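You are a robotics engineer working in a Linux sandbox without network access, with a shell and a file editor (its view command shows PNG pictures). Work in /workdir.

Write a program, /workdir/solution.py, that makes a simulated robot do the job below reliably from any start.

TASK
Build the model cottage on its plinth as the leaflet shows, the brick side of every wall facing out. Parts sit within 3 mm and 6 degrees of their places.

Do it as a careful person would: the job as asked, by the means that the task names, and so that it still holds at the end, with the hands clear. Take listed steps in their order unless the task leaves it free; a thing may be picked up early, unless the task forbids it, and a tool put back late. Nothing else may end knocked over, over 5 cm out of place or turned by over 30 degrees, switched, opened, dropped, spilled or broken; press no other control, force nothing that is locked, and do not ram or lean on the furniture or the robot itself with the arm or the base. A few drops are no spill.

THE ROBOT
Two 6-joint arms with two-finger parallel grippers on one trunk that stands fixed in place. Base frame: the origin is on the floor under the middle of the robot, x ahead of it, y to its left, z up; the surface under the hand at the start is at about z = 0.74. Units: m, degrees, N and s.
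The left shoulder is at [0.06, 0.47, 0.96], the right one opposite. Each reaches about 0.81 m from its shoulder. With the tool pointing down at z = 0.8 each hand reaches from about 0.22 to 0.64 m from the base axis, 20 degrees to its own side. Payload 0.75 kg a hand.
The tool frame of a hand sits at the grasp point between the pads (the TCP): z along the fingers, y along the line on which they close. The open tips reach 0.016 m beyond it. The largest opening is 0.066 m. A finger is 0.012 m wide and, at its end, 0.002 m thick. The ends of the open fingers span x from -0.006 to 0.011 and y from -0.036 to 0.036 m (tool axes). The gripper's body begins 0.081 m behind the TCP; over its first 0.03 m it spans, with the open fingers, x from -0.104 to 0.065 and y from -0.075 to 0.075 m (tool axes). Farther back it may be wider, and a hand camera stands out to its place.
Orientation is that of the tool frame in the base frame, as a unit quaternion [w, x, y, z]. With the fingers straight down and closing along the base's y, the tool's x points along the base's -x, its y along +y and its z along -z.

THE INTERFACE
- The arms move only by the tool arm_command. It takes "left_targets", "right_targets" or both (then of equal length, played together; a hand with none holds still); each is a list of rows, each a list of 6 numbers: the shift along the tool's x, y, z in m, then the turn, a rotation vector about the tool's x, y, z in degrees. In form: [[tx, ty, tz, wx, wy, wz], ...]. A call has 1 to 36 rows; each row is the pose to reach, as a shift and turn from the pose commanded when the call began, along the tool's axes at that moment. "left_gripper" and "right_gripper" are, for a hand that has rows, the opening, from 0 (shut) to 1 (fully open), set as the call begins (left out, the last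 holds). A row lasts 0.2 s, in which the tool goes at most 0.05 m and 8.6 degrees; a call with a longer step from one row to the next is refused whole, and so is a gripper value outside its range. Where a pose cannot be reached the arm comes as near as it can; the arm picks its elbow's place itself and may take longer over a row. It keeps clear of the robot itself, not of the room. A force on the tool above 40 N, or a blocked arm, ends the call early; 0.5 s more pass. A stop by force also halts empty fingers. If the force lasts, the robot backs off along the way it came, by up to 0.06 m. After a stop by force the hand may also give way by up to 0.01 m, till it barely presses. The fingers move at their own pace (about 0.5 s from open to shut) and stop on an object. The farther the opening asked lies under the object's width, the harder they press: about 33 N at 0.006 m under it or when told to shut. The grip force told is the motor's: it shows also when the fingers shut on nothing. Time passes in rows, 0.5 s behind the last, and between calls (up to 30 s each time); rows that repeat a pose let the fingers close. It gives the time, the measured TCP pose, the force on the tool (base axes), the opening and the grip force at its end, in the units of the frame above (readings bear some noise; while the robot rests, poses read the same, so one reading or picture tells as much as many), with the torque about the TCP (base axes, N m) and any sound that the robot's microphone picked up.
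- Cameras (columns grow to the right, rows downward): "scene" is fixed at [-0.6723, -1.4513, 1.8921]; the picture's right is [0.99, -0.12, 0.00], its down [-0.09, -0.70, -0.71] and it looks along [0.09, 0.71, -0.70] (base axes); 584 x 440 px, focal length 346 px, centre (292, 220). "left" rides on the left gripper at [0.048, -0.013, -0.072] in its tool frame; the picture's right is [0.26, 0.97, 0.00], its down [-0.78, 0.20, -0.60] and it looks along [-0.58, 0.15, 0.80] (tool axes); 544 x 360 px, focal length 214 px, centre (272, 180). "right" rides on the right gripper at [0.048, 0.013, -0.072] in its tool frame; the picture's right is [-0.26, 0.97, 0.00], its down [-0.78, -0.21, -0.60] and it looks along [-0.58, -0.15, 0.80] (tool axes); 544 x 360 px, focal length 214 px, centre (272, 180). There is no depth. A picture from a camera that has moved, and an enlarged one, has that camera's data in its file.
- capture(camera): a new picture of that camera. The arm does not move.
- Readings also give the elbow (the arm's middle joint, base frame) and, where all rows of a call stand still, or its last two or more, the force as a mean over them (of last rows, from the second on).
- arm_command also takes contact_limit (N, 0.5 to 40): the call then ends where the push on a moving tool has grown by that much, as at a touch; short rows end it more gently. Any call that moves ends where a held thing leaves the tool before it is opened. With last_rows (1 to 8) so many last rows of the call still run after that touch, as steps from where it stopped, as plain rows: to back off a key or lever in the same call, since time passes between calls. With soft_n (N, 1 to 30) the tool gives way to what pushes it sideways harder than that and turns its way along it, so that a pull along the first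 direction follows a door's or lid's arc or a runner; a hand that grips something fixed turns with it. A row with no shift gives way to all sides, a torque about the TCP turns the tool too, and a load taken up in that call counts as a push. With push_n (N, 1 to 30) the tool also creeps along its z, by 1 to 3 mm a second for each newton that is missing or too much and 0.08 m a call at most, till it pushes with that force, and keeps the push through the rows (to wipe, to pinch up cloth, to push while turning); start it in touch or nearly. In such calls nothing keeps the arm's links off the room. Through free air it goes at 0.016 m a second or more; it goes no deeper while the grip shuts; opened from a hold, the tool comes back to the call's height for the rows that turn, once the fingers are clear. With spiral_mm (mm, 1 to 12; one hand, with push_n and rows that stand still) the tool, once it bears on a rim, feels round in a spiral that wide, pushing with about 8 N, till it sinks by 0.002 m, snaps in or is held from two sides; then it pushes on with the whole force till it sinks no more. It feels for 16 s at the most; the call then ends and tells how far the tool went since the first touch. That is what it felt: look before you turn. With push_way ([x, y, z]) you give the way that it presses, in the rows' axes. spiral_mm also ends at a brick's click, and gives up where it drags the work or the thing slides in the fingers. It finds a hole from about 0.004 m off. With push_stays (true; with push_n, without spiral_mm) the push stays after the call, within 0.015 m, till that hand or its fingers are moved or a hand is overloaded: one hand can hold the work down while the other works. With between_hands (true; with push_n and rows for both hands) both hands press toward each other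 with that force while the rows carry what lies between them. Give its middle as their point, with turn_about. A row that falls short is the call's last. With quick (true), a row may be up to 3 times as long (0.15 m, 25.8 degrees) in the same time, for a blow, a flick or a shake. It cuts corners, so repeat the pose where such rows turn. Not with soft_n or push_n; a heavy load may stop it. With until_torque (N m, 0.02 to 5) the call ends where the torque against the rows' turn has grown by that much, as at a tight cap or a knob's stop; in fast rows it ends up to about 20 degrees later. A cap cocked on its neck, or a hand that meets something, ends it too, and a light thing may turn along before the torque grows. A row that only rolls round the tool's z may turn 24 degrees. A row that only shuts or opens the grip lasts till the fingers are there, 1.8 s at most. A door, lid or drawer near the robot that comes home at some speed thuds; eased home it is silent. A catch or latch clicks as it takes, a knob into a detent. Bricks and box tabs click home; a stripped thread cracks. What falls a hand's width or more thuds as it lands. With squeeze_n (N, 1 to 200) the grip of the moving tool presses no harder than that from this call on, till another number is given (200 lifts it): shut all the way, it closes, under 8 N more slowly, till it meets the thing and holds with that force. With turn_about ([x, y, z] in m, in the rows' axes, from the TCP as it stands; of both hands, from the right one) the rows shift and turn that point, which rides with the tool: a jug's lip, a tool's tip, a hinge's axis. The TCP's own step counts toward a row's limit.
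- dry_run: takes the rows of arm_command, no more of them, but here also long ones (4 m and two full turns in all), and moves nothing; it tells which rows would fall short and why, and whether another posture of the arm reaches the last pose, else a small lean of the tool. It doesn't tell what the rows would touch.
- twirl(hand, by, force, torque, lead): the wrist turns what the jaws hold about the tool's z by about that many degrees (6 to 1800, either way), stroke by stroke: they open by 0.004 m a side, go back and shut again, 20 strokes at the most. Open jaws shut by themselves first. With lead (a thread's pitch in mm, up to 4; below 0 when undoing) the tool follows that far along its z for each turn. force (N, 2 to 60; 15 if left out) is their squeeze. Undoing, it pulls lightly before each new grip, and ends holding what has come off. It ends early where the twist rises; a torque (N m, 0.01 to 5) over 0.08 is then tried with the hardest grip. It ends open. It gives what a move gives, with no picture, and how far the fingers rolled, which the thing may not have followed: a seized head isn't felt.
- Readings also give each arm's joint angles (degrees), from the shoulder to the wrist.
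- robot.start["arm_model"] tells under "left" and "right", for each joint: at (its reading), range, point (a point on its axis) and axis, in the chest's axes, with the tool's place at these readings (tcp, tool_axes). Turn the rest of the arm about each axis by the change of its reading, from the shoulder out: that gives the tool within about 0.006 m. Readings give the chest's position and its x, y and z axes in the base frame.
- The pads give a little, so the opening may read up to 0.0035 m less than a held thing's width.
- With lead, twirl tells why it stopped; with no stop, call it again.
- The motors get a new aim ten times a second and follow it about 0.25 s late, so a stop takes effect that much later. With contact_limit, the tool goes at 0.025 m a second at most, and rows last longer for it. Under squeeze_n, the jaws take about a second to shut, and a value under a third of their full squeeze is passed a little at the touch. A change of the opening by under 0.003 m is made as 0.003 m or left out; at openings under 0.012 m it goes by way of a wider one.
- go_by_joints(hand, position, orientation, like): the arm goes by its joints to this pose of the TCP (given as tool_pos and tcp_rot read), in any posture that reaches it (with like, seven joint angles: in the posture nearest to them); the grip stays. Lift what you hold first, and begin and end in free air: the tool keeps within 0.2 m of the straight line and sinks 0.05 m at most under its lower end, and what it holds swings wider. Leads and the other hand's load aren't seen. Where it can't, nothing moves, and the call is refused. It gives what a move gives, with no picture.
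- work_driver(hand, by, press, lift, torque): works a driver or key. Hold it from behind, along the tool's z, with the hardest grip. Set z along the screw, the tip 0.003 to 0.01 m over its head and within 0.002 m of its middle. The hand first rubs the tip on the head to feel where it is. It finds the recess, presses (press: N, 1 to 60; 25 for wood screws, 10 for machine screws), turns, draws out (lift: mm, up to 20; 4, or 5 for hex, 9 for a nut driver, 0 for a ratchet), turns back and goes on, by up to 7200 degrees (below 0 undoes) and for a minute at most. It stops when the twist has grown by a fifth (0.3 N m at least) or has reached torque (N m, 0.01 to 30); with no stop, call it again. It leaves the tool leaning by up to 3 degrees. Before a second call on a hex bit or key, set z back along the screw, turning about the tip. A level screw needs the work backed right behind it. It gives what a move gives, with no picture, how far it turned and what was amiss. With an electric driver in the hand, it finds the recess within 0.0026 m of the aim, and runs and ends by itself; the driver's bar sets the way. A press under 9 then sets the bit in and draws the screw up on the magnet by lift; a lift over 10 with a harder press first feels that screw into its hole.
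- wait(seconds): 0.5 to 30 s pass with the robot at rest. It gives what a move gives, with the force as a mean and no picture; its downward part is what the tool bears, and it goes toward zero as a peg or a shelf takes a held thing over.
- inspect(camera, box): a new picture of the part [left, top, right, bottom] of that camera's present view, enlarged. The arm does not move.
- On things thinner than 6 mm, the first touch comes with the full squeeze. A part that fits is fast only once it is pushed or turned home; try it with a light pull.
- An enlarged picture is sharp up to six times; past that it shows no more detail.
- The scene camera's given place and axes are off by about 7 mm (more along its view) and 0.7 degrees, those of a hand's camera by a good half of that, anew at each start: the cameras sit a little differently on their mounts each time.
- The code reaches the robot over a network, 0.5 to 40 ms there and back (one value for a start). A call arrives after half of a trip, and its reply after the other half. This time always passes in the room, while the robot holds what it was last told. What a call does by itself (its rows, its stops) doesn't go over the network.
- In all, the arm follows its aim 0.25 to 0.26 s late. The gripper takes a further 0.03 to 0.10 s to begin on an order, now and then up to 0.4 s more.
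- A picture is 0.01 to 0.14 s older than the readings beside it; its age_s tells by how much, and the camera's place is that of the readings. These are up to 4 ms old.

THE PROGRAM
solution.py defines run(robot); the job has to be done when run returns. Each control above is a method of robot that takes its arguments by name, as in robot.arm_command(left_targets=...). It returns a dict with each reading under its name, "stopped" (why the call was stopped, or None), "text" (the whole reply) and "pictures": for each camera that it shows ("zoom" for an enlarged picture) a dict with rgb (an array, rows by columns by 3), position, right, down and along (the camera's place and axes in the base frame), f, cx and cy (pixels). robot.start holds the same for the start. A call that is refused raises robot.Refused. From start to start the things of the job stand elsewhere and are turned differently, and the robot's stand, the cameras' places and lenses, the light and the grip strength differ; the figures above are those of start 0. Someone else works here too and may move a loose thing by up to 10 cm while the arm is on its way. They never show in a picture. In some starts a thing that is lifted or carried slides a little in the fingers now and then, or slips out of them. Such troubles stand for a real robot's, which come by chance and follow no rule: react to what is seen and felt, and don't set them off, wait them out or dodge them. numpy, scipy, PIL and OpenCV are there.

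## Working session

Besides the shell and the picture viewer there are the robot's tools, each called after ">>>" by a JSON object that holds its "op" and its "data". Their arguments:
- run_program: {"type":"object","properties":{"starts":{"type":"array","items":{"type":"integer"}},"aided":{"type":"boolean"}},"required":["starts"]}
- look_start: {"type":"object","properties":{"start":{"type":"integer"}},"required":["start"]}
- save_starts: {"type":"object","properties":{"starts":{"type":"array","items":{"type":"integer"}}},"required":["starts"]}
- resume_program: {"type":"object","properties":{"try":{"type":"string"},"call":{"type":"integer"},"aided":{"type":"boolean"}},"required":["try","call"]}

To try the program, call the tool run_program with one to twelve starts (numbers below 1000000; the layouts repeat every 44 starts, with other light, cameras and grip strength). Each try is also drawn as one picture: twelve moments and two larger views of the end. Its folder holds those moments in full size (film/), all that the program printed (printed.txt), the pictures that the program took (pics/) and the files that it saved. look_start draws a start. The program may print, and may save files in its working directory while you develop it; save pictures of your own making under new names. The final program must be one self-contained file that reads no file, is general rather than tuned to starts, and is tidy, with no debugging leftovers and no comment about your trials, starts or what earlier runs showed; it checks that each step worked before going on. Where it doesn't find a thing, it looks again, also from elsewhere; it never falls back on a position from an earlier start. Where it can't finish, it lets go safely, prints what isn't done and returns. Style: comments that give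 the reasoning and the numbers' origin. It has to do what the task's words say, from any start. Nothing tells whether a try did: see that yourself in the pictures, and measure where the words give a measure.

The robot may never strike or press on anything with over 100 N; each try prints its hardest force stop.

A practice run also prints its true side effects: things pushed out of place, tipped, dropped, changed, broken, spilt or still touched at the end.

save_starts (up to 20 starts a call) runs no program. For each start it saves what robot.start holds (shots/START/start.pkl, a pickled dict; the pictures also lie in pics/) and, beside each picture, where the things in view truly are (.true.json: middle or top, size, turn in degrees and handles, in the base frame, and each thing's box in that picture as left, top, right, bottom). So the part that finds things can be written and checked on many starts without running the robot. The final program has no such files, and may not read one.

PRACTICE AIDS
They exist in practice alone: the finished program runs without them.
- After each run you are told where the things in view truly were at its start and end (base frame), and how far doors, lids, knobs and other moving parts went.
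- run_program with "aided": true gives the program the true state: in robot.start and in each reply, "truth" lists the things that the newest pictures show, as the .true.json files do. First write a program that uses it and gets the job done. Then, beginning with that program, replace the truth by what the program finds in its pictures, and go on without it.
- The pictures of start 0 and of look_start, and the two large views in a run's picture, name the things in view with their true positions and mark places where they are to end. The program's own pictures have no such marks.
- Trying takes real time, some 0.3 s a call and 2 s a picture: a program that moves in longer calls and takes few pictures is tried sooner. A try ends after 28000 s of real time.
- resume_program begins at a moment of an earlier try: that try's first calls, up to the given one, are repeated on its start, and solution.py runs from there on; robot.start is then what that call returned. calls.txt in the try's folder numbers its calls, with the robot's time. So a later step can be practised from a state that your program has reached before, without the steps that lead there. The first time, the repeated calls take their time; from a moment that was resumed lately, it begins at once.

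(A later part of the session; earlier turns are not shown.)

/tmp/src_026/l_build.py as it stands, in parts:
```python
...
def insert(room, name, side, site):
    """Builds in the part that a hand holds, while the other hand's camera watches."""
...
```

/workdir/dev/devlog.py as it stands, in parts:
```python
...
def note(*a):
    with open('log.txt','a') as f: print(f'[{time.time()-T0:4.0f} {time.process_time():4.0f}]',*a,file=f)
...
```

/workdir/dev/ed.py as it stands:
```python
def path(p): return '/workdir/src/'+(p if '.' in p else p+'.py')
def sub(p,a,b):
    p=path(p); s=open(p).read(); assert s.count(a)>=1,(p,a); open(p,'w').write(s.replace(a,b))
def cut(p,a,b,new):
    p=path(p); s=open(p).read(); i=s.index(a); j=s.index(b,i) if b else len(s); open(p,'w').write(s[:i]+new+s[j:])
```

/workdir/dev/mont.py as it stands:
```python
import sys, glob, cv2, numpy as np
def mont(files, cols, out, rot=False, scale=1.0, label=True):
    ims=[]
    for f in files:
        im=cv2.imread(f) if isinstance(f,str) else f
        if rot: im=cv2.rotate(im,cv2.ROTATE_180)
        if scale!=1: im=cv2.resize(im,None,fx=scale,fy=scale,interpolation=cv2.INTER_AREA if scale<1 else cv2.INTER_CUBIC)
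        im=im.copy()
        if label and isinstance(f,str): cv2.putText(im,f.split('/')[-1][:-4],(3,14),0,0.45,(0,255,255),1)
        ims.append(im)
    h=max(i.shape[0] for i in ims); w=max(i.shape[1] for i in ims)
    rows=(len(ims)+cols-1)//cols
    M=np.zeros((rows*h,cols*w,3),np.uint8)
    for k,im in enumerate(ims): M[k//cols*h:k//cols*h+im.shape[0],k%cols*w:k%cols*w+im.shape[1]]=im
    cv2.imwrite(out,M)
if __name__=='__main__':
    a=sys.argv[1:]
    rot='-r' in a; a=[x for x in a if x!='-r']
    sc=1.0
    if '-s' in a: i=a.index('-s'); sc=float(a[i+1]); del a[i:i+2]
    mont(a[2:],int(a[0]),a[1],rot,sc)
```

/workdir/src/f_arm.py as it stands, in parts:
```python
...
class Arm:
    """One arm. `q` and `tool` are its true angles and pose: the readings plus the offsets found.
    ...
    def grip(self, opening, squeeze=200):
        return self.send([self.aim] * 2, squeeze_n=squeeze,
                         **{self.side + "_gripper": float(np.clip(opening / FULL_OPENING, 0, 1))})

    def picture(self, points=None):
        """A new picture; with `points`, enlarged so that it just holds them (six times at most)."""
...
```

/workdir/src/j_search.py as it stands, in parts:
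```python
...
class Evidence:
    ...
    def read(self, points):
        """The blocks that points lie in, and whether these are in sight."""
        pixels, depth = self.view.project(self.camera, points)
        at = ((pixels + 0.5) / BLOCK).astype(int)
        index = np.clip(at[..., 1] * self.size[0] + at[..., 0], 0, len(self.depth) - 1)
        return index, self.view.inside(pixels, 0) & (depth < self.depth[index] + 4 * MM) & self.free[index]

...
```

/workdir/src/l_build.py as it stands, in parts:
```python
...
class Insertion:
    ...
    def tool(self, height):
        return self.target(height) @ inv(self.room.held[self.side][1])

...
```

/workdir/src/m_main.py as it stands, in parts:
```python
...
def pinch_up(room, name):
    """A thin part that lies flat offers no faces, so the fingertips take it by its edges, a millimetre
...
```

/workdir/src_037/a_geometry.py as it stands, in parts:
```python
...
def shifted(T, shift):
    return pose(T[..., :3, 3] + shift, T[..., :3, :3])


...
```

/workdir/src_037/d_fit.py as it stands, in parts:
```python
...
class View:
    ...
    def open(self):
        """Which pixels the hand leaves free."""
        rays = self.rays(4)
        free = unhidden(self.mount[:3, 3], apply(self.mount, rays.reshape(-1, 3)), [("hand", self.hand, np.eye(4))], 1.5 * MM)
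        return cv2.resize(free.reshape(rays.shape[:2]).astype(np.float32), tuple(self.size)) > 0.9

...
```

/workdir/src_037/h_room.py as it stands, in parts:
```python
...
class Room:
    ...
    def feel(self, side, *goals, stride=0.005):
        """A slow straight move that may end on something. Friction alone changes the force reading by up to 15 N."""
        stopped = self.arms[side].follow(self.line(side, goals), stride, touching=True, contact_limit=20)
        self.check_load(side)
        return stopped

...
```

```bash
cd /workdir; for r in 041_start433 042_start476 043_start521; do echo == $r; cut -c1-230 runs/$r/log.txt; done; ls runs/041_start433/pics | tail -24 | grep png
```

```text
== 041_start433
[ 407    3] === EXPERIMENT first gable 1.433617100078234 [ 0.33 -0.08  0.75]
[ 486   20]   likeliest first gable [ 0.32 -0.11  0.74] 1460 ['0.70/515', '0.70/104', '0.36/255', '0.38/138']
[ 486   20]   views 1
[ 527   26]   likeliest first gable [ 0.32 -0.11  0.74] 750 ['0.68/252', '0.62/121', '0.33/192', '0.35/89']
[ 527   26]   views 2
[ 527   26] judge first gable False [ -69.2    43.19  -53.04 -226.46   51.24  -21.46]
[ 527   26] checkpoint 151 found first gable
[ 527   26] judge first gable False [ -69.2    43.19  -53.04 -226.46   51.24  -21.46]
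[ 528   27] swivel first gable inf left 0.029192388155425113 [-0.32 -0.95 -0.  ] [ -0.  -0. 104.]
[ 528   27] pinch first gable 0.8177214707549327 right 0.014 [[ 0.44  0.19  0.88  0.32]
 [-0.9   0.09  0.43 -0.11]
 [-0.   -0.98  0.21  0.74]] [6.5, 0.8, 1.6, 0.9, inf, 0.9, 4.3, 0.8]
[ 528   27]   at [-48.5   2.   78.5] [ 0.19  0.09 -0.98]
[ 538   28]   fit3 first gable [('r', 0.73, 186)] {'pier 3': 0.68} moved [ 1.15 -1.15 -0.19 -1.1  -0.09  0.28]
[ 541   28] close first gable [ 0.02 -0.46 -0.25  0.75  0.78  0.63] [-2.5 -5.   2. ]
[ 544   28] TROUBLE the right hand shut to 0.0 mm, which is not the first gable
[ 573   30]   fit4 first gable [('1', 0.24, 250), ('1', 0.2, 250), ('1', 0.21, 250)] {'plinth': 0.73, 'pier 3': 0.7} moved [2.95 1.24 0.89 2.36 0.89 2.7 ]
[ 580   35]   fit5 first gable [('1', 0.34, 250), ('1', 0.2, 250), ('1', 0.25, 250)] {'plinth': 0.72, 'pier 3': 0.69} moved [ 0.25 -3.49 -8.3  -4.21 -5.   -3.34]
[ 634   49]   likeliest first gable [ 0.32 -0.11  0.75] 1500 ['0.72/636', '0.72/162', '0.34/264', '0.31/166']
[ 634   49]   views 6
[ 670   53]   likeliest first gable [ 0.32 -0.1   0.75] 750 ['0.71/226', '0.67/106', '0.35/109', '0.26/62']
[ 670   53]   views 7
[ 670   53] judge first gable False [ -69.49   69.11  -67.52 -231.68   51.46  -20.65]
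[ 670   53] checkpoint 190 found first gable
[ 671   53] judge first gable False [ -69.49   69.11  -67.52 -231.68   51.46  -20.65]
[ 671   54] swivel first gable inf left 0.029192388155425113 [-0.69 -0.72 -0.01] [  0.  -0. 104.]
[ 671   54] pinch first gable 1.319439805592368 right 0.014 [[ 0.02 -0.01  1.    0.32]
 [-1.    0.01  0.02 -0.1 ]
 [-0.01 -1.   -0.01  0.75]] [inf, 4.6, inf, 5.2, inf, 2.0, 26.8, 1.3]
[ 671   54]   at [48.5  2.  78.5] [-0.01  0.01 -1.  ]
[ 683   54]   fit8 first gable [('r', 0.61, 247)] {} moved [-0.54 -0.64  0.02  0.08 -1.16 -0.19]
[ 686   54] close first gable [ 0.42 -0.21 -0.14  1.81  2.72  2.33] [-4.8 -4.5  6.2]
[ 689   54] close first gable [-0.09  0.08  0.11 -0.46 -0.4  -0.22] [ 0.  -0.3  2.4]
[ 691   54] TROUBLE the right hand shut to 0.0 mm, which is not the first gable
== 042_start476
[ 337    2] === EXPERIMENT doorway wall 0.0 [ 0.38 -0.09  0.75]
[ 410   20]   likeliest doorway wall [ 0.36 -0.09  0.74] 1038 ['0.79/711', '0.44/130', '0.40/-365', '0.37/-365']
[ 410   20]   views 1
[ 454   28]   likeliest doorway wall [ 0.36 -0.09  0.74] 511 ['0.80/388', '0.44/67', '0.39/-210', '0.34/-211']
[ 454   28]   views 2
[ 455   28] judge doorway wall False [-107.73  -27.23 -104.23 -160.77  -64.18  -22.58]
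[ 455   28] checkpoint 146 found doorway wall
[ 456   29] judge doorway wall False [-107.73  -27.23 -104.23 -160.77  -64.18  -22.58]
[ 457   30] swivel doorway wall inf left 0.029192388155425113 [ 0.9   0.45 -0.  ] [-48.   0.  63.]
[ 457   31] pinch doorway wall 1.2143504063322936 right 0.0223 [[-0.56  0.    0.83  0.36]
 [ 0.83  0.    0.56 -0.09]
 [ 0.    1.   -0.    0.74]] [inf, 4.0, inf, 1.2, inf, 4.1, inf, 1.3, inf, 1.9, 3.7, 2.0]
[ 457   31]   at [-47.3  -2.   14. ] [-0. -0. -1.]
[ 472   31]   fit3 doorway wall [('r', 0.85, 108)] {} moved [ 0.37 -0.75 -0.07 -0.49  0.03 -0.08]
[ 474   31] close doorway wall [-0.44  0.41 -0.1  -2.87 -0.46 -1.23] [-1.3 -1.4  2.6]
[ 479   31] close doorway wall [-0.01  0.06 -0.06 -0.67 -0.69 -0.23] [ 0.9 -0.2  1.4]
[ 485   31] lifted doorway wall 0.0215 [ 0.6  0.3 -3.6]
[ 539   56]   fit4 doorway wall [('1', 0.71, 160), ('1', 0.66, 250), ('1', 0.77, 134), ('r', 0.73, 74)] {} moved [-0.13  0.55  0.08  2.29 -1.03  0.91]
[ 539   57] series ['right', 'left']
[ 592   57]   fit5 doorway wall [('l', 0.67, 125), ('r', 0.73, 74)] {} moved [-0.08 -0.41  0.09  0.62 -0.71  0.12]
[ 597   57] close doorway wall [ 0.1   0.07 -0.03  0.87  1.79 -1.07] [-0.1  0.5  2.4]
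[ 599   57] both hold [ 0.   1.8 -2.9] [-0.2  1.3  4.1]
[ 609   63] === GOT doorway wall 0.0055
== 043_start521
[ 437    3] === EXPERIMENT door 0.0 [ 0.4  -0.13  0.76]
[ 520   18]   likeliest door [ 0.39 -0.13  0.74] 608 ['0.82/280', '0.82/278', '0.57/289', '0.57/284']
[ 520   18]   views 1
[ 561   23]   likeliest door [ 0.35 -0.11  0.74] 311 ['0.81/119', '0.81/116', '0.55/121', '0.55/121']
[ 561   23]   views 2
[ 601   29]   likeliest door [ 0.35 -0.11  0.74] 635 ['0.82/253', '0.82/241', '0.56/255', '0.56/252']
[ 601   29]   views 3
[ 601   30] judge door False [ 112.91  -25.76  114.02 -166.73  -38.19  -24.04]
[ 601   30] checkpoint 156 found door
[ 602   30] judge door False [ 112.91  -25.76  114.02 -166.73  -38.19  -24.04]
[ 602   30] swivel door inf left 0.027495331880577397 [ 0.9  -0.43  0.01] [ 0. -0. 47.]
[ 602   30] pinch door 1.7640289334109835 right 0.032 [[ 0.43 -0.01  0.9   0.35]
 [ 0.9   0.   -0.43 -0.11]
 [ 0.    1.    0.01  0.74]] [inf, 2.0, 4.6, 2.0, 6.1, 1.9, 6.5, 1.9, 6.9, 1.8, 6.9, 1.8]
[ 602   30]   at [ 0. -2. 47.] [ 0.01 -0.   -1.  ]
[ 619   30]   fit4 door [('r', 0.84, 58)] {} moved [ 0.21 -0.42 -0.32  0.14  0.41 -0.43]
[ 622   30] close door [ 0.04  0.09 -0.24 -0.77  0.26  0.6 ] [0.9 0.6 6.9]
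[ 629   30] lifted door 0.031 [ 0.8  0.7 -4.7]
[ 702   55]   fit5 door [('1', 0.78, 85), ('1', 0.66, 173), ('1', 0.74, 88), ('r', 0.89, 42)] {} moved [-0.11 -0.95 -0.98  0.67  0.55 -1.48]
[ 702   55] series ['right', 'left', 'right']
[ 778   56]   fit6 door [('l', 0.77, 86), ('r', 0.91, 42)] {} moved [-0.95  1.18 -0.03  1.58  1.06  0.08]
[ 783   56] close door [-0.16 -0.01 -0.04  0.21 -0.25 -1.23] [0.1 0.  1.4]
[ 785   56] both hold [ 1.   3.4 -0.5] [-0.7  2.2  0.1]
[ 838   72]   fit7 door [('1', 0.87, 86), ('1', 0.88, 72), ('1', 0.88, 97), ('l', 0.7, 12)] {} moved [-1.38  1.81  0.37  0.02  0.42 -1.83]
[ 838   72] === GOT door 0.004
202_zoom.png
205_zoom.png
208_zoom.png
210_zoom.png
212_zoom.png
214_zoom.png
218_zoom.png
220_zoom.png
223_zoom.png
227_zoom.png
229_zoom.png
232_zoom.png
```

```bash
cd /workdir; python - <<'E'
import sys; sys.path.insert(0,'/workdir/dev')
from ed import sub,cut
cut('i_plan','# Where a thin part that lies flat','\n\n\n' if False else '           "gable": [(x, 78.5','''# Where a thin part that lies flat can be pinched by its edges: x, z, the way that the fingers close (degrees
# from x) and the width between them. A gable's eaves are wedges of 41 degrees, which hold if closed on evenly.
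# The weathered wall is wider than the hand opens, and its corners are too blunt to hold.
PINCHES = {"door": [(0, z, 0, 32) for z in (2, 24, 47)],
           "doorway wall": [(-47.3, 14, 0, 22.3), (-47.3, 38, 0, 22.3), (-22, 63, 90, 18)],
''')
sub('i_plan','''           "gable": [(x, 78.5, 90, 14) for x in (-48.5, 48.5)],
           "weathered wall": [(52 * u, 36 + 29.5 * v, -45 * u * v, 33) for u in (-1, 1) for v in (-1, 1)]}
''','''           "gable": [(51 * u, 74.3, 90 - 20 * u, 12) for u in (-1, 1)]}
''')
E
sed -n 1,135p src/i_plan.py; cat src/c_robot.py; echo /workdir/runs/041_start433/cp/190.pkl >> dev/resume.txt; python dev/make.py dev
```

```text
from h_room import *  # DEV

# ----------------------------------------------------------------------------
# Choosing grasps. An arm reaches the far parts only with its hand tilted, and some not
# in any grasp that it could also build them in with; these change hands in the air.
# ----------------------------------------------------------------------------
PAD = np.array([2, 0, 10]) * MM     # where the pads hold a thing: 6 mm short of the tips (tool axes)
BACK = pose((0, 0, -0.05))          # from a grasp to where the fingers are clear of the thing
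ROOMY, TIGHT = 18 * MM, 9 * MM      # how much wider than a thing the fingers open
BARELY = 12                         # the cost of what can only just be done; an easy move costs under 1
HOVER = 18 * MM                     # a part waits so high over its hole, and is lifted so far out of one


class Part:
    """A kind of part. width: between the pads; entry: how far it slides into its place; turns: how
    many ways round it fits; contacts: where the pads may hold it, with the cost of each place."""

    def __init__(self, kind, width, entry, turns, closings, contacts, step=15):
        self.shape, self.width, self.entry = SHAPES[kind], width * MM, entry * MM
        self.turns = pose(R=about(2, np.arange(turns) * 2 * np.pi / turns))
        self.closings, self.contacts, self.step = closings, contacts, step

    def grasps(self):
        """Poses of the tool in the part's axes, every `step` degrees round each contact, and their costs."""
        rows = np.array(list(itertools.product(range(len(self.contacts)), self.closings, np.arange(0, 360, self.step))))
        contact = np.array(self.contacts, float)[rows[:, 0].astype(int)]
        R = about(2, rows[:, 1] * DEG) @ about(1, rows[:, 2] * DEG)
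        G = pose(contact[:, :3] * MM - R @ PAD, R)
        body = solids_of([(None, self.shape, np.eye(4))])

        def gaps(opening, tools):
            return clearance(solids_of([(None, hand_shape(side, opening_of(opening)), tools) for side in SIDES]), body, 0.01)

        fits = (gaps(self.width + 4 * MM, G) > 0) & (gaps(self.width + ROOMY, G) > 4 * MM) & (gaps(0, G @ BACK) > 8 * MM)
        return G[fits], contact[fits, 3]


SQUARE, FLAT, ROUND = (0, 90, 180, 270), (0, 180), range(0, 360, 30)
WALL_CONTACTS = [(x, 0, 63, abs(x) / 100) for x in range(-48, 49, 6)] + [(x, 0, 14, 0.5) for x in (-46, 22, 46)]
PARTS = {
    "pier": Part("pier", 23.3, 15, 1, SQUARE, [(0, 0, z, cost) for z, cost in ((65, 0.6), (61, 0), (48, 0.1), (30, 0.3), (10, 0.5))], 9),
    "doorway wall": Part("doorway wall", 6.5, 72, 1, FLAT, WALL_CONTACTS, 7.5),
    "weathered wall": Part("weathered wall", 6.5, 72, 1, FLAT, WALL_CONTACTS, 7.5),
    "gable": Part("gable", 6.5, 72, 1, FLAT, [(0, 0, 104, 0), (-18, 0, 90, 0.1), (18, 0, 90, 0.1), (-34, 0, 78, 0.3),
                                              (34, 0, 78, 0.3), (-24, 0, 14, 0.5), (24, 0, 14, 0.5)]),
    "door": Part("door", 5.3, 10, 1, FLAT, [(0, 0, 47, 0), (0, 0, 2, 1)], 7.5),
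    "stack": Part("stack", 21.5, 16, 4, SQUARE, [(0, 0, z, cost) for z, cost in ((141, 0), (115, 0), (80, 0.2), (30, 0.5))]),
    "lamp post": Part("lamp post", 14.5, 15, 12, ROUND, [(0, 0, 66, 0), (0, 0, 6, 1)]),
    "pot": Part("pot", 17.5, 10, 12, ROUND, [(0, 0, 13, 0)]),
    "roof": Part("roof", 10, 42, 1, FLAT, [(x, 0, 67.5, abs(x) / 40) for x in (-8, -25, -45, -70, 70)])}

# Where a thin part that lies flat can be pinched by its edges: x, z, the way that the fingers close (degrees
# from x) and the width between them. A gable's eaves are wedges of 41 degrees, which hold if closed on evenly.
# The weathered wall is wider than the hand opens, and its corners are too blunt to hold.
PINCHES = {"door": [(0, z, 0, 32) for z in (2, 24, 47)],
           "doorway wall": [(-47.3, 14, 0, 22.3), (-47.3, 38, 0, 22.3), (-22, 63, 90, 18)],
           "gable": [(51 * u, 74.3, 90 - 20 * u, 12) for u in (-1, 1)]}


def kind_of(name):
    return name if name in SHAPES else next(kind for kind in SHAPES if kind in name)


def part_of(name):
    return PARTS[kind_of(name)]


def span(room, side, name):
    """How far apart the fingers are when a hand holds a part; it may have it by its edges now."""
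    return max(part_of(name).width, room.arms[side].width * (side in room.held))


def posture_costs(room, side, tools, others, width, load=None):
    """The cost of taking an arm through each row of tool poses; infinite where it cannot. What can only
    just be done is a last resort; it also keeps a plan alive when a closer look changes things a little."""
    Q = inverse(side, tools)
    able = allowed(Q, 2.5 * DEG).all(1)
    Q, costs = Q[able], np.full(len(tools), np.inf)
    if len(Q):
        gaps = room.gaps(side, Q.reshape(-1, 6), others, width, load, cap=0.012).reshape(len(Q), -1).min(1)
        barely = (gaps < 1.5 * MM) | ~allowed(Q).all(1)
        costs[able] = np.where(gaps > 0, 2 * strain(Q).max(1) + 3 * (1 - gaps / 0.012) ** 3 + BARELY * barely, np.inf)
    return costs


def approach_costs(room, side, tools, others, width):
    """The costs of bringing the open fingers to tool poses, or away from them, and the openings."""
    way = tools[:, None] @ pose(BACK[:3, 3] * np.array([0, 0.3, 0.65, 1])[:, None])
    costs = np.array([posture_costs(room, side, way, others, width + extra) + penalty
                      for extra, penalty in ((ROOMY, 0), (TIGHT, 0.6))])
    for distance, angle in (apart(tool, tools) for blocked, tool in room.blocked if blocked == side):
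        costs += BARELY * ((distance < 0.02) & (angle < 20 * DEG))
    return costs.min(0), width + np.where(costs.argmin(0), TIGHT, ROOMY)


def rise_costs(room, side, tools, others, width, heights):
    """The costs of taking the closed hand straight up or down between two heights over tool poses."""
    way = np.stack([shifted(tools, EZ * z) for z in np.linspace(*heights, 4)], 1)
    return posture_costs(room, side, way, others, width)


def lift_height(room, name):
    """Enough to draw a part out of its place on the plinth, out of its rack, or from behind a rail."""
    entry = part_of(name).entry
    return (entry if room.bases.get(name) == "plinth" else min(entry, 22 * MM)) + HOVER


def pick_costs(room, name):
    """For each arm and grasp. A part that another one lies on had better wait."""
    part, others, lift = part_of(name), room.bodies((), [name]), lift_height(room, name)
    tools = room.places[name] @ part.grasps[0]
    loose = [body for body in others if body[0] in NAMES and body[0] not in room.bases]
    rising = solids_of([(name, part.shape, shifted(room.places[name], np.outer([0.012, 0.025], EZ)))])
    covered = bool(loose) and clearance(rising, solids_of(loose), 0.01).min() <= 0
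    return np.array([4 * covered + part.grasps[1] + approach_costs(room, side, tools, others, part.width)[0] +
                     0.5 * rise_costs(room, side, tools, others, part.width, (0, lift)) for side in SIDES])


def place_costs(room, name, target, side, grasps):
    """For each grasp: the cost of building a part in, the best way round for the part, and how far
    short of its seat it is let go. Between the gables a tilted hand may have no room to see a
    wall all the way down; well into its grooves, that slides home by itself."""
    part, others = part_of(name), room.bodies((), [name])
    tools = ((target @ part.turns)[:, None] @ grasps).reshape(-1, 4, 4)
    shorts = np.array([0, 8, 16, 24, 32, 40, 48] if part.entry > 0.05 else [0]) * MM
    pinched = (kind_of(name) in PINCHES) & (np.abs(grasps[:, 1, 1]) < 0.7)       # too weak a hold to build with
    costs = []
    for short in shorts:
        # Pushing along the fingers keeps a part from turning in them; nor is it turned round without need.
        cost = 1.5 * (1 + tools[:, 2, 2]) + (short > 0) + short / 0.015 + 0.4 * (np.arange(len(tools)) >= len(grasps))
        cost += 0.5 * rise_costs(room, side, tools, others, part.width, (short, part.entry + HOVER))
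        able = np.isfinite(cost)
        cost[able] += approach_costs(room, side, shifted(tools[able], EZ * short), others, part.width)[0]
        costs.append(cost)
from c_kit import *  # DEV


def block_shape(*bodies):
    s = Shape()
    for corners in bodies:
        s.solid(corners)
    return s.finish()


@functools.lru_cache(maxsize=None)
def hand_shape(side, opening):
    """A hand in the tool's axes, its fingers so many whole millimetres apart; measured in
    pictures from the other hand."""
    finger = (np.r_[box_corners((-3, 7), (0, 2), (16,)), box_corners((-18, 19), (4, 21.5), (-30,)),
                    box_corners((-27, 27), (5, 28), (-52,))],
              box_corners((12, 32), (5, 26), (-55, -39)), np.r_[box_corners((-25, 25), (4, 28), (-60, -52)),
                                                               box_corners((-17, 17), (4, 28), (-76,))])
    lens = np.array([55, -14 if side == "left" else 14, -81])
    return block_shape(
        *((corners + [0, opening / 2, 0]) * [1, sign, 1] for corners in finger for sign in (1, -1)),
        np.r_[box_corners((-18, 18), (-76, 76), (-98, -74)), box_corners((-24, 24), (-25, 25), (-98, -80))],  # rail
        box_corners((-70, 16), (-23, 23), (-136, -85)),                                      # motor
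        box_corners((-23, 23), (-23, 23), (-13, 13)) @ rot(EY * 25 * DEG).T + [-86, 0, -117],  # idle camera
        box_corners((-9, 9), (-9, 9), (-9, 9)) @ rot(EY * -36 * DEG).T + lens,               # camera
        box_corners((25, 50), (lens[1] - 4, lens[1] + 4), (-90, -78)),                       # its stalk
        np.r_[circle(0, 0, -132, 38, 8), circle(0, 0, -230, 38, 8)])                         # wrist


FOREARM_SHAPE = block_shape(np.r_[circle(0, 0, -30, 36, 8), circle(0, 0, 300, 36, 8)])
# The table, and the robot's own trunk, shoulders and mast (base axes); the trunk as large as dry runs take it to be.
SURROUNDINGS = block_shape(box_corners((100, 1500), (-1200, 1200), (600, 1000 * TABLE)),
                           box_corners((-300, 177), (-560, 560), (600, 875)),
                           box_corners((-300, 140), (-560, 560), (600, 980)),
                           box_corners((-300, 100), (-130, 130), (980, 1900)))
# Until the kit has been looked at, or while a part is missing, the hands stay over the tallest part (the
# stack on the plinth), farther out over the leaflet, and off the nearest that the room's sides can be.
UNKNOWN = block_shape(box_corners((200, 900), (-700, 700), (700, 930)), box_corners((700, 900), (-400, 400), (700, 1020)),
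                      box_corners((-300, 900), (645, 700), (700, 2000)), box_corners((450, 900), (-700, -620), (700, 2000)))
# Other things lie beyond the boards at either side; then come the room's wall on the left and a shelf
# on the right. Origin: on the table midway between the boards.
OUTSKIRTS = block_shape(box_corners((-150, 480), (-800, -440), (0, 50)), box_corners((-150, 480), (520, 800), (0, 50)),
                        box_corners((-800, 480), (715, 800), (0, 1200)), box_corners((80, 480), (-800, -740), (0, 1200)))
```

>>> {"op": "resume_program", "data": {"try": "041_start433", "call": 190, "aided": true}}

```text
start 433: the program ran to its end; ended at 807 s after 49 calls; force stops 0; side effects: none; picture: runs/044_start433/film.png
truly, at the start (base frame, m): cottage plinth middle [0.531, -0.093, 0.753], turned -90.0 degrees; corner pier middle [0.411, -0.009, 0.752], turned -155.0 degrees; corner pier middle [0.474, 0.1, 0.794], turned -90.0 degrees; corner pier middle [0.546, 0.1, 0.794], turned -90.0 degrees; corner pier middle [0.673, 0.175, 0.783], turned -23.0 degrees; doorway wall middle [0.395, 0.233, 0.786], turned -90.0 degrees; weathered wall middle [0.46, 0.233, 0.786], turned -90.0 degrees; gable wall middle [0.535, 0.233, 0.81], turned -90.0 degrees; gable wall middle [0.61, 0.233, 0.81], turned -90.0 degrees; model door middle [0.408, -0.278, 0.79], turned -90.0 degrees; chimney stack middle [0.408, -0.448, 0.839], turned -90.0 degrees; model lamp post middle [0.408, -0.343, 0.799], turned -90.0 degrees; slate roof middle [0.553, -0.342, 0.784], turned -90.0 degrees; wall parts board middle [0.51, 0.185, 0.755], turned -90.0 degrees; roof parts board middle [0.493, -0.363, 0.753], turned -90.0 degrees
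truly, at the end (base frame, m): cottage plinth middle [0.531, -0.093, 0.753], turned -90.0 degrees; corner pier middle [0.411, -0.009, 0.752], turned -155.0 degrees; corner pier middle [0.474, 0.1, 0.794], turned -90.0 degrees; corner pier middle [0.546, 0.1, 0.794], turned -90.0 degrees; corner pier middle [0.673, 0.175, 0.783], turned -23.0 degrees; doorway wall middle [0.395, 0.233, 0.786], turned -90.0 degrees; weathered wall middle [0.46, 0.233, 0.786], turned -90.0 degrees; gable wall middle [0.374, -0.113, 0.743], turned -94.0 degrees; gable wall middle [0.61, 0.233, 0.81], turned -90.0 degrees; model door middle [0.408, -0.278, 0.79], turned -90.0 degrees; chimney stack middle [0.408, -0.448, 0.839], turned -90.0 degrees; model lamp post middle [0.408, -0.343, 0.799], turned -90.0 degrees; slate roof middle [0.553, -0.342, 0.784], turned -90.0 degrees; roof parts board middle [0.493, -0.363, 0.753], turned -90.0 degrees; wall parts board middle [0.51, 0.185, 0.755], turned -90.0 degrees; cottage leaflet middle [0.803, -0.075, 0.873], turned -89.0 degrees
```

```bash
cd /workdir; cut -c1-230 runs/044_start433/log.txt; ls runs/044_start433/fits; python - <<'E'
import sys; sys.path.insert(0,'/workdir/dev')
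from mont import mont
import glob
F=sorted(glob.glob('/workdir/runs/044_start433/fits/*.jpg'))
import cv2
for f in F: print(f,cv2.imread(f).shape)
E
```

```text
[ 266    1] checkpoint 190 found first gable
[ 266    2] judge first gable False [ -69.49   69.11  -67.52 -231.68   51.46  -20.65]
[ 267    2] swivel first gable inf left 0.029192388155425113 [-0.69 -0.72 -0.01] [ -0.   0. 104.]
[ 267    2] pinch first gable 2.3303872356689936 right 0.012 [[ 0.02 -0.01  1.    0.32]
 [-1.    0.01  0.02 -0.1 ]
 [-0.01 -1.   -0.01  0.75]] [6.6, 2.6, 3.9, 2.3, inf, 2.8, inf, 2.6]
[ 267    2]   at [-51.    2.   74.3] [-0.01  0.01 -1.  ]
[ 276    2]   fit1 first gable [('r', 0.59, 174)] {} moved [ 0.52 -0.71 -0.28 -0.24 -0.31  0.31]
[ 280    2] close first gable [ 0.13 -0.2  -0.02  0.02  1.   -0.08] [-1.9 -1.3  1.4]
[ 283    2] TROUBLE the right hand shut to 0.0 mm, which is not the first gable
[ 320    5]   fit2 first gable [('1', 0.18, 250), ('1', 0.21, 250), ('1', 0.2, 250)] {'plinth': 0.75} moved [-0.67  2.32 -0.5  -0.13 -0.68 -0.87]
[ 323    7]   fit3 first gable [('1', 0.5, 250), ('1', 0.41, 250), ('1', 0.23, 250)] {'plinth': 0.74} moved [ -7.97   1.27 -11.76  -3.26  -6.03   1.05]
[ 383   19]   likeliest first gable [ 0.31 -0.12  0.75] 1500 ['0.71/532', '0.73/124', '0.32/228', '0.36/8']
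[ 383   19]   views 4
[ 423   22]   likeliest first gable [ 0.31 -0.12  0.75] 750 ['0.70/279', '0.67/53', '0.33/143', '0.33/72']
[ 423   22]   views 5
[ 423   22] judge first gable False [ -63.39   77.4   -76.72 -236.16   39.27  -20.95]
[ 423   22] checkpoint 230 found first gable
[ 423   22] judge first gable False [ -63.39   77.4   -76.72 -236.16   39.27  -20.95]
[ 423   22] swivel first gable inf left 0.029192388155425113 [-0.83 -0.56 -0.01] [ -0.   0. 104.]
[ 423   23] pinch first gable 3.4539818229959667 right 0.012 [[-0.19  0.    0.98  0.31]
 [-0.98  0.01 -0.19 -0.12]
 [-0.01 -1.   -0.    0.75]] [7.9, 4.9, 5.3, 3.6, inf, 3.5, inf, 4.2]
[ 423   23]   at [51.   2.  74.3] [ 0.    0.01 -1.  ]
[ 432   23]   fit6 first gable [('r', 0.63, 141)] {} moved [-0.43  1.54  0.22  0.88 -0.25  0.28]
[ 435   23] close first gable [-0.23  0.36  0.18 -2.3  -1.13 -0.76] [0.6 0.3 2. ]
[ 438   23] close first gable [-0.05  0.14 -0.14 -1.78 -0.95 -0.17] [ 1.8 -0.2  1.1]
[ 440   23] TROUBLE the right hand shut to 0.0 mm, which is not the first gable
001.jpg
002.jpg
003.jpg
004.jpg
005.jpg
006.jpg
/workdir/runs/044_start433/fits/001.jpg (360, 544, 3)
/workdir/runs/044_start433/fits/002.jpg (360, 1632, 3)
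/workdir/runs/044_start433/fits/003.jpg (360, 1632, 3)
/workdir/runs/044_start433/fits/004.jpg (720, 1632, 3)
/workdir/runs/044_start433/fits/005.jpg (360, 1632, 3)
/workdir/runs/044_start433/fits/006.jpg (360, 544, 3)
```

```bash
cd /workdir/runs/044_start433; python ../../dev/mont.py 2 /tmp/a.jpg -s 1.5 fits/001.jpg fits/006.jpg; python ../../dev/mont.py 1 /tmp/b.jpg /tmp/a.jpg fits/005.jpg; cat moves.txt | head -8; ls film
```

```text
[ 275] r 1 - [ 0.1  -0.    0.05 -0.1  -0.59 -0.1 ] [0.  1.1 1.6] 21.3 
[ 278] r 1 - [ 0.03  0.04 -0.29 -0.02 -0.17  0.38] [1.1 0.9 2.1] 21.3 
[ 280] r 1 T [ 0.13 -0.2  -0.02  0.02  1.   -0.08] [-1.9 -1.3  1.4] 21.3 
[ 286] r 1 T [-0.17  0.1  -0.08 -0.28 -0.62 -0.18] [ 2.4  1.7 -3.4] 21.0 
[ 295] r 1 - [-0.08  0.03 -0.04 -1.81  0.74 -0.52] [ 3.4 -0.4  2.2] 65.9 
[ 300] l 1 - [-0.22  0.19 -0.21  1.41  0.23  0.76] [-4.6  4.5 -0.1] 65.9 
[ 305] l 1 - [-0.3   0.06  0.29 -0.06 -2.07  0.71] [-2.6  8.1 -0.8] 65.9 
[ 312] l 1 - [ 0.05  0.15  0.08  1.32 -1.87  0.57] [3.1 0.3 2.8] 65.9 
00_464s.png
01_490s.png
02_520s.png
03_549s.png
04_578s.png
05_618s.png
06_618s.png
07_661s.png
08_696s.png
09_734s.png
10_775s.png
11_807s.png
```

View /tmp/b.jpg

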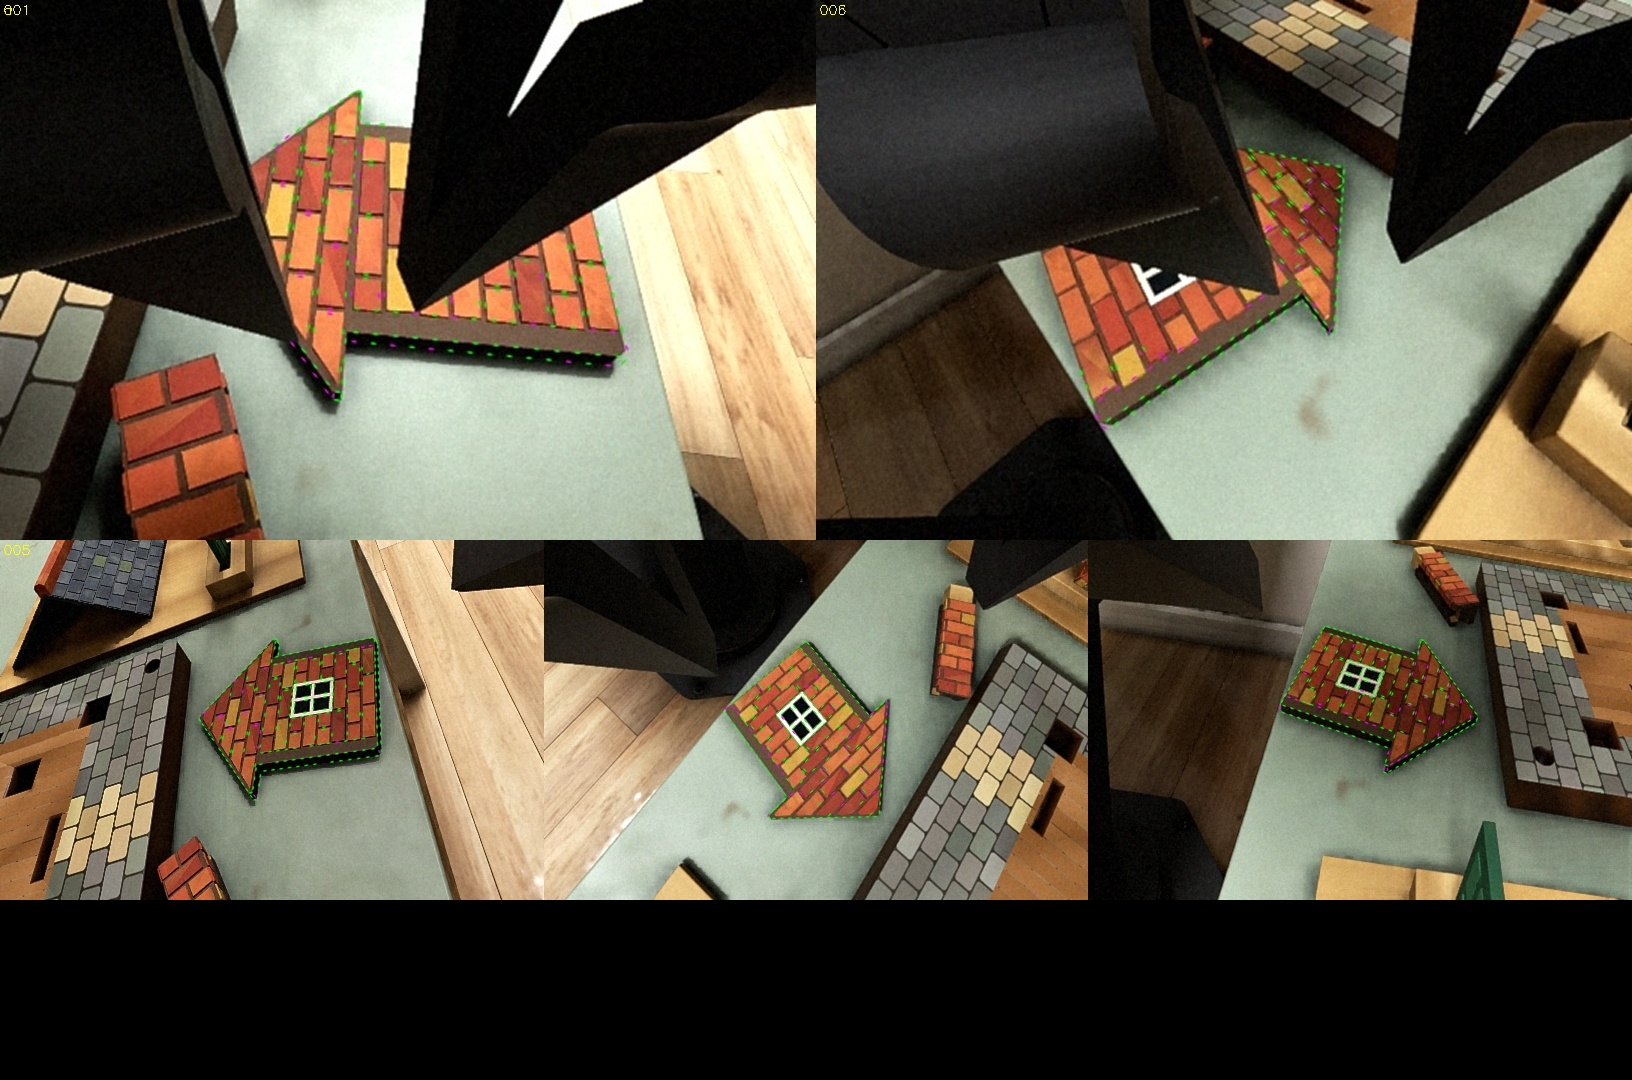

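```bash
cd /workdir; sed -n 1,90p src/l_build.py
```

```text
from k_survey import *  # DEV

# ----------------------------------------------------------------------------
# Taking, handing over and building in
# ----------------------------------------------------------------------------


def close_on(room, side, name, grasp, width, sides, slack, landmarks=()):
    """From before a thing: measures it, goes to it and shuts the fingers, which find it `width` wide at most."""
    arm = room.arms[side]
    for _ in range(3):
        if not look(room, sides, name, slack, landmarks):
            raise Trouble(f"the {name} is not where it was")
        tool = room.pose_of(name) @ grasp
        distance, angle = apart(arm.tool, tool @ BACK)
        if distance < 9 * MM and angle < 5 * DEG:
            break
        room.slide(side, tool @ BACK)
    for tolerance in (2.5, 3, 3.5, 4):      # a short correction scatters more than a new approach does
        room.slide(side, tool @ pose(0.55 * BACK[:3, 3]))
        room.feel(side, tool, stride=0.008)
        note("close", name, change_to(tool, arm.tool) / spread(1, 1), arm.force)  # DEV
        if apart(arm.tool, tool)[0] < tolerance * MM:
            break
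    else:
        room.blocked.append((side, tool))
        raise Trouble(f"the {side} hand met something on its way to the {name}")
    opening = arm.width
    arm.grip(0)
    if not part_of(name).width - 3.5 * MM < arm.width < width + 1.5 * MM:     # the pads give by up to 3.5 mm
        found = arm.width
        arm.grip(opening)
        raise Trouble(f"the {side} hand shut to {found / MM:.1f} mm, which is not the {name}")
    room.held[side], room.widths[side] = (name, inv(grasp)), arm.width


def take_hold(room, name, side, grasp, width):
    """Grips a thing at rest, which takes up so much room between the fingers."""
    tool = room.places[name] @ grasp
    room.arms[side].grip(approach_costs(room, side, tool[None], room.bodies((), [name]), width)[1][0])
    room.go(side, inverse(side, tool @ BACK), [tool, shifted(tool, EZ * lift_height(room, name))])
    close_on(room, side, name, grasp, width, [side], LOOSE_SLACK, neighbours(room, middle_of(room, name), [name]))


def pick(room, name, side, grasp, width):
    arm, lift = room.arms[side], lift_height(room, name)
    take_hold(room, name, side, grasp, width)
    take_away(room, name)
    if room.feel(side, shifted(arm.tool, EZ * lift)):
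        raise Trouble(f"the {name} is caught")
    note("lifted", name, arm.width, arm.force)  # DEV


def hand_over(room, name, giver, take):
    taker, width, play = OTHER[giver], part_of(name).width, TIGHT + 3 * MM
    posture = meeting(room, name, giver, inv(room.held[giver][1]), take)
    if posture is None:
        raise Trouble(f"the hands cannot meet with the {name}")
    room.go(giver, posture)
    room.arms[taker].grip(width + play)
    room.go(taker, inverse(taker, room.pose_of(name) @ take @ BACK))
    close_on(room, taker, name, take, width, SIDES, GRIP_SLACK)
    note("both hold", room.arms[giver].force, room.arms[taker].force)  # DEV
    room.arms[giver].grip(span(room, giver, name) + play)
    del room.held[giver]
    room.slide(giver, room.arms[giver].tool @ BACK)
    room.check_load(taker)


def let_go(room, side, base=None):
    """Opens the fingers as far as there is room, and draws them back."""
    arm, name = room.arms[side], room.held[side][0]
    T = room.pose_of(name)
    arm.grip(approach_costs(room, side, arm.tool[None], room.bodies((), [name]), span(room, side, name))[1][0])
    del room.held[side]
    if name not in room.built:
        put(room, name, T, base)
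    room.slide(side, arm.tool @ BACK, touching=True)


def swivel(room, name):
    """A loose part that no arm can well take as it lies turns to the pads when they shut on it
    askew. Does that if it helps, and tells whether it did."""
    part, T, others = part_of(name), room.places[name], room.bodies((), [name])
    in_a_hole = clearance(solids_of([(name, part.shape, T[None])]), solids_of(others), 0.01)[0] < -5 * MM
    if in_a_hole or pick_costs(room, name).min() < BARELY:
        return False
    pads, options = T @ part.grasps[0] @ pose(PAD), []
    for side, angle in itertools.product(SIDES, np.array([-45, -30, -15, 15, 30, 45]) * DEG):
        tools = pose(pads[:, :3, 3], rot(EZ * angle) @ pads[:, :3, :3]) @ pose(-PAD)
```

```bash
cd /workdir; cp dev/exp.py dev/exp_drop.py; cat > dev/exp.py <<'E'
"""tries the gable's eave with growing squeezes (development only)"""
import types, traceback
from devlog import *
def experiment(room,G):
    g=types.SimpleNamespace(**G); Arm=G['Arm']; grip=Arm.grip
    def slow(arm,opening,squeeze=200):
        if opening>0: return grip(arm,opening,squeeze)
        room.feel(arm.side,g.shifted(arm.tool,-3*g.MM*g.EZ),stride=.002); note('lowered',arm.tool[:3,3]*1000,arm.force); arm.picture()
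        for n in (4,4,8,8,15,15,200):
            grip(arm,0,n); note('squeeze',n,arm.width,arm.force); arm.picture()
            if arm.width<.001: break
        raise SystemExit(0)
    Arm.grip=slow
    try: g.pinch_up(room,'first gable')
    except Exception: note('FAILED',traceback.format_exc())
    raise SystemExit(0)
E
python -c "import ast;ast.parse(open('dev/exp.py').read())"; grep -n "def feel" -A16 src/h_room.py
```

```text
213:    def feel(self, side, *goals, stride=0.005):
214-        """A slow straight move that may end on something. Friction alone changes the force reading by up to 15 N."""
215-        stopped = self.arms[side].follow(self.line(side, goals), stride, touching=True, contact_limit=20)
216-        self.check_load(side)
217-        return stopped
218-
219-    def check_load(self, side):
220-        """The thinnest part, the door, reads 3.7 mm between the pads."""
221-        if side in self.held:
222-            name, width = self.held[side][0], self.arms[side].width
223-            change, self.widths[side] = width - self.widths[side], width
224-            if width < 2 * MM:
225-                grasp = self.held.pop(side)[1]
226-                if not self.holder(name):
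227-                    self.lost[name] = self.arms[side].tool @ grasp
228-                raise Trouble(f"the {name} has left the {side} hand")
229-            if abs(change) > 2 * MM:
```

>>> {"op": "resume_program", "data": {"try": "041_start433", "call": 190, "aided": true}}

```text
start 433: the program ran to its end; ended at 698 s after 21 calls; force stops 0; side effects: none; picture: runs/045_start433/film.png
truly, at the start (base frame, m): cottage plinth middle [0.531, -0.093, 0.753], turned -90.0 degrees; corner pier middle [0.411, -0.009, 0.752], turned -155.0 degrees; corner pier middle [0.474, 0.1, 0.794], turned -90.0 degrees; corner pier middle [0.546, 0.1, 0.794], turned -90.0 degrees; corner pier middle [0.673, 0.175, 0.783], turned -23.0 degrees; doorway wall middle [0.395, 0.233, 0.786], turned -90.0 degrees; weathered wall middle [0.46, 0.233, 0.786], turned -90.0 degrees; gable wall middle [0.535, 0.233, 0.81], turned -90.0 degrees; gable wall middle [0.61, 0.233, 0.81], turned -90.0 degrees; model door middle [0.408, -0.278, 0.79], turned -90.0 degrees; chimney stack middle [0.408, -0.448, 0.839], turned -90.0 degrees; model lamp post middle [0.408, -0.343, 0.799], turned -90.0 degrees; slate roof middle [0.553, -0.342, 0.784], turned -90.0 degrees; wall parts board middle [0.51, 0.185, 0.755], turned -90.0 degrees; roof parts board middle [0.493, -0.363, 0.753], turned -90.0 degrees
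truly, at the end (base frame, m): cottage plinth middle [0.531, -0.093, 0.753], turned -90.0 degrees; corner pier middle [0.411, -0.009, 0.752], turned -155.0 degrees; corner pier middle [0.474, 0.1, 0.794], turned -90.0 degrees; doorway wall middle [0.395, 0.233, 0.786], turned -90.0 degrees; weathered wall middle [0.46, 0.233, 0.786], turned -90.0 degrees; gable wall middle [0.376, -0.123, 0.743], turned -97.0 degrees; gable wall middle [0.61, 0.233, 0.81], turned -90.0 degrees; model door middle [0.408, -0.278, 0.79], turned -90.0 degrees; chimney stack middle [0.408, -0.448, 0.839], turned -90.0 degrees; model lamp post middle [0.408, -0.343, 0.799], turned -90.0 degrees; slate roof middle [0.553, -0.342, 0.784], turned -90.0 degrees; wall parts board middle [0.51, 0.185, 0.755], turned -90.0 degrees; roof parts board middle [0.493, -0.363, 0.753], turned -90.0 degrees; cottage leaflet middle [0.803, -0.075, 0.873], turned -89.0 degrees
```

```bash
cd /workdir; cut -c1-200 runs/045_start433/log.txt | tail -9; python dev/mont.py 3 /tmp/a.jpg $(ls runs/045_start433/pics/*left.png runs/045_start433/pics/*right.png 2>/dev/null | tail -6)
```

```text
[  16    1] lowered [389.97 -55.15 756.57] [-1.4 -2.8  0.9]
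[  19    1] squeeze 4 0.0038 [-1.9 -4.   2.6]
[  20    1] squeeze 4 0.0038 [-2.6 -4.1  2.4]
[  23    1] squeeze 8 0.0036 [-3.1 -3.4  3. ]
[  24    1] squeeze 8 0.0036 [-2.8 -4.   2.1]
[  26    1] squeeze 15 0.0034 [-2.9 -3.7  1.8]
[  29    2] squeeze 15 0.0034 [-2.3 -3.1  2.4]
[  31    2] REPLY 210 ['stopped in row 2 (right hand): the held thing left the tool; the commanded pose is now the measured one']
[  31    2] squeeze 200 0.0 [1.4 1.6 0.1]
```

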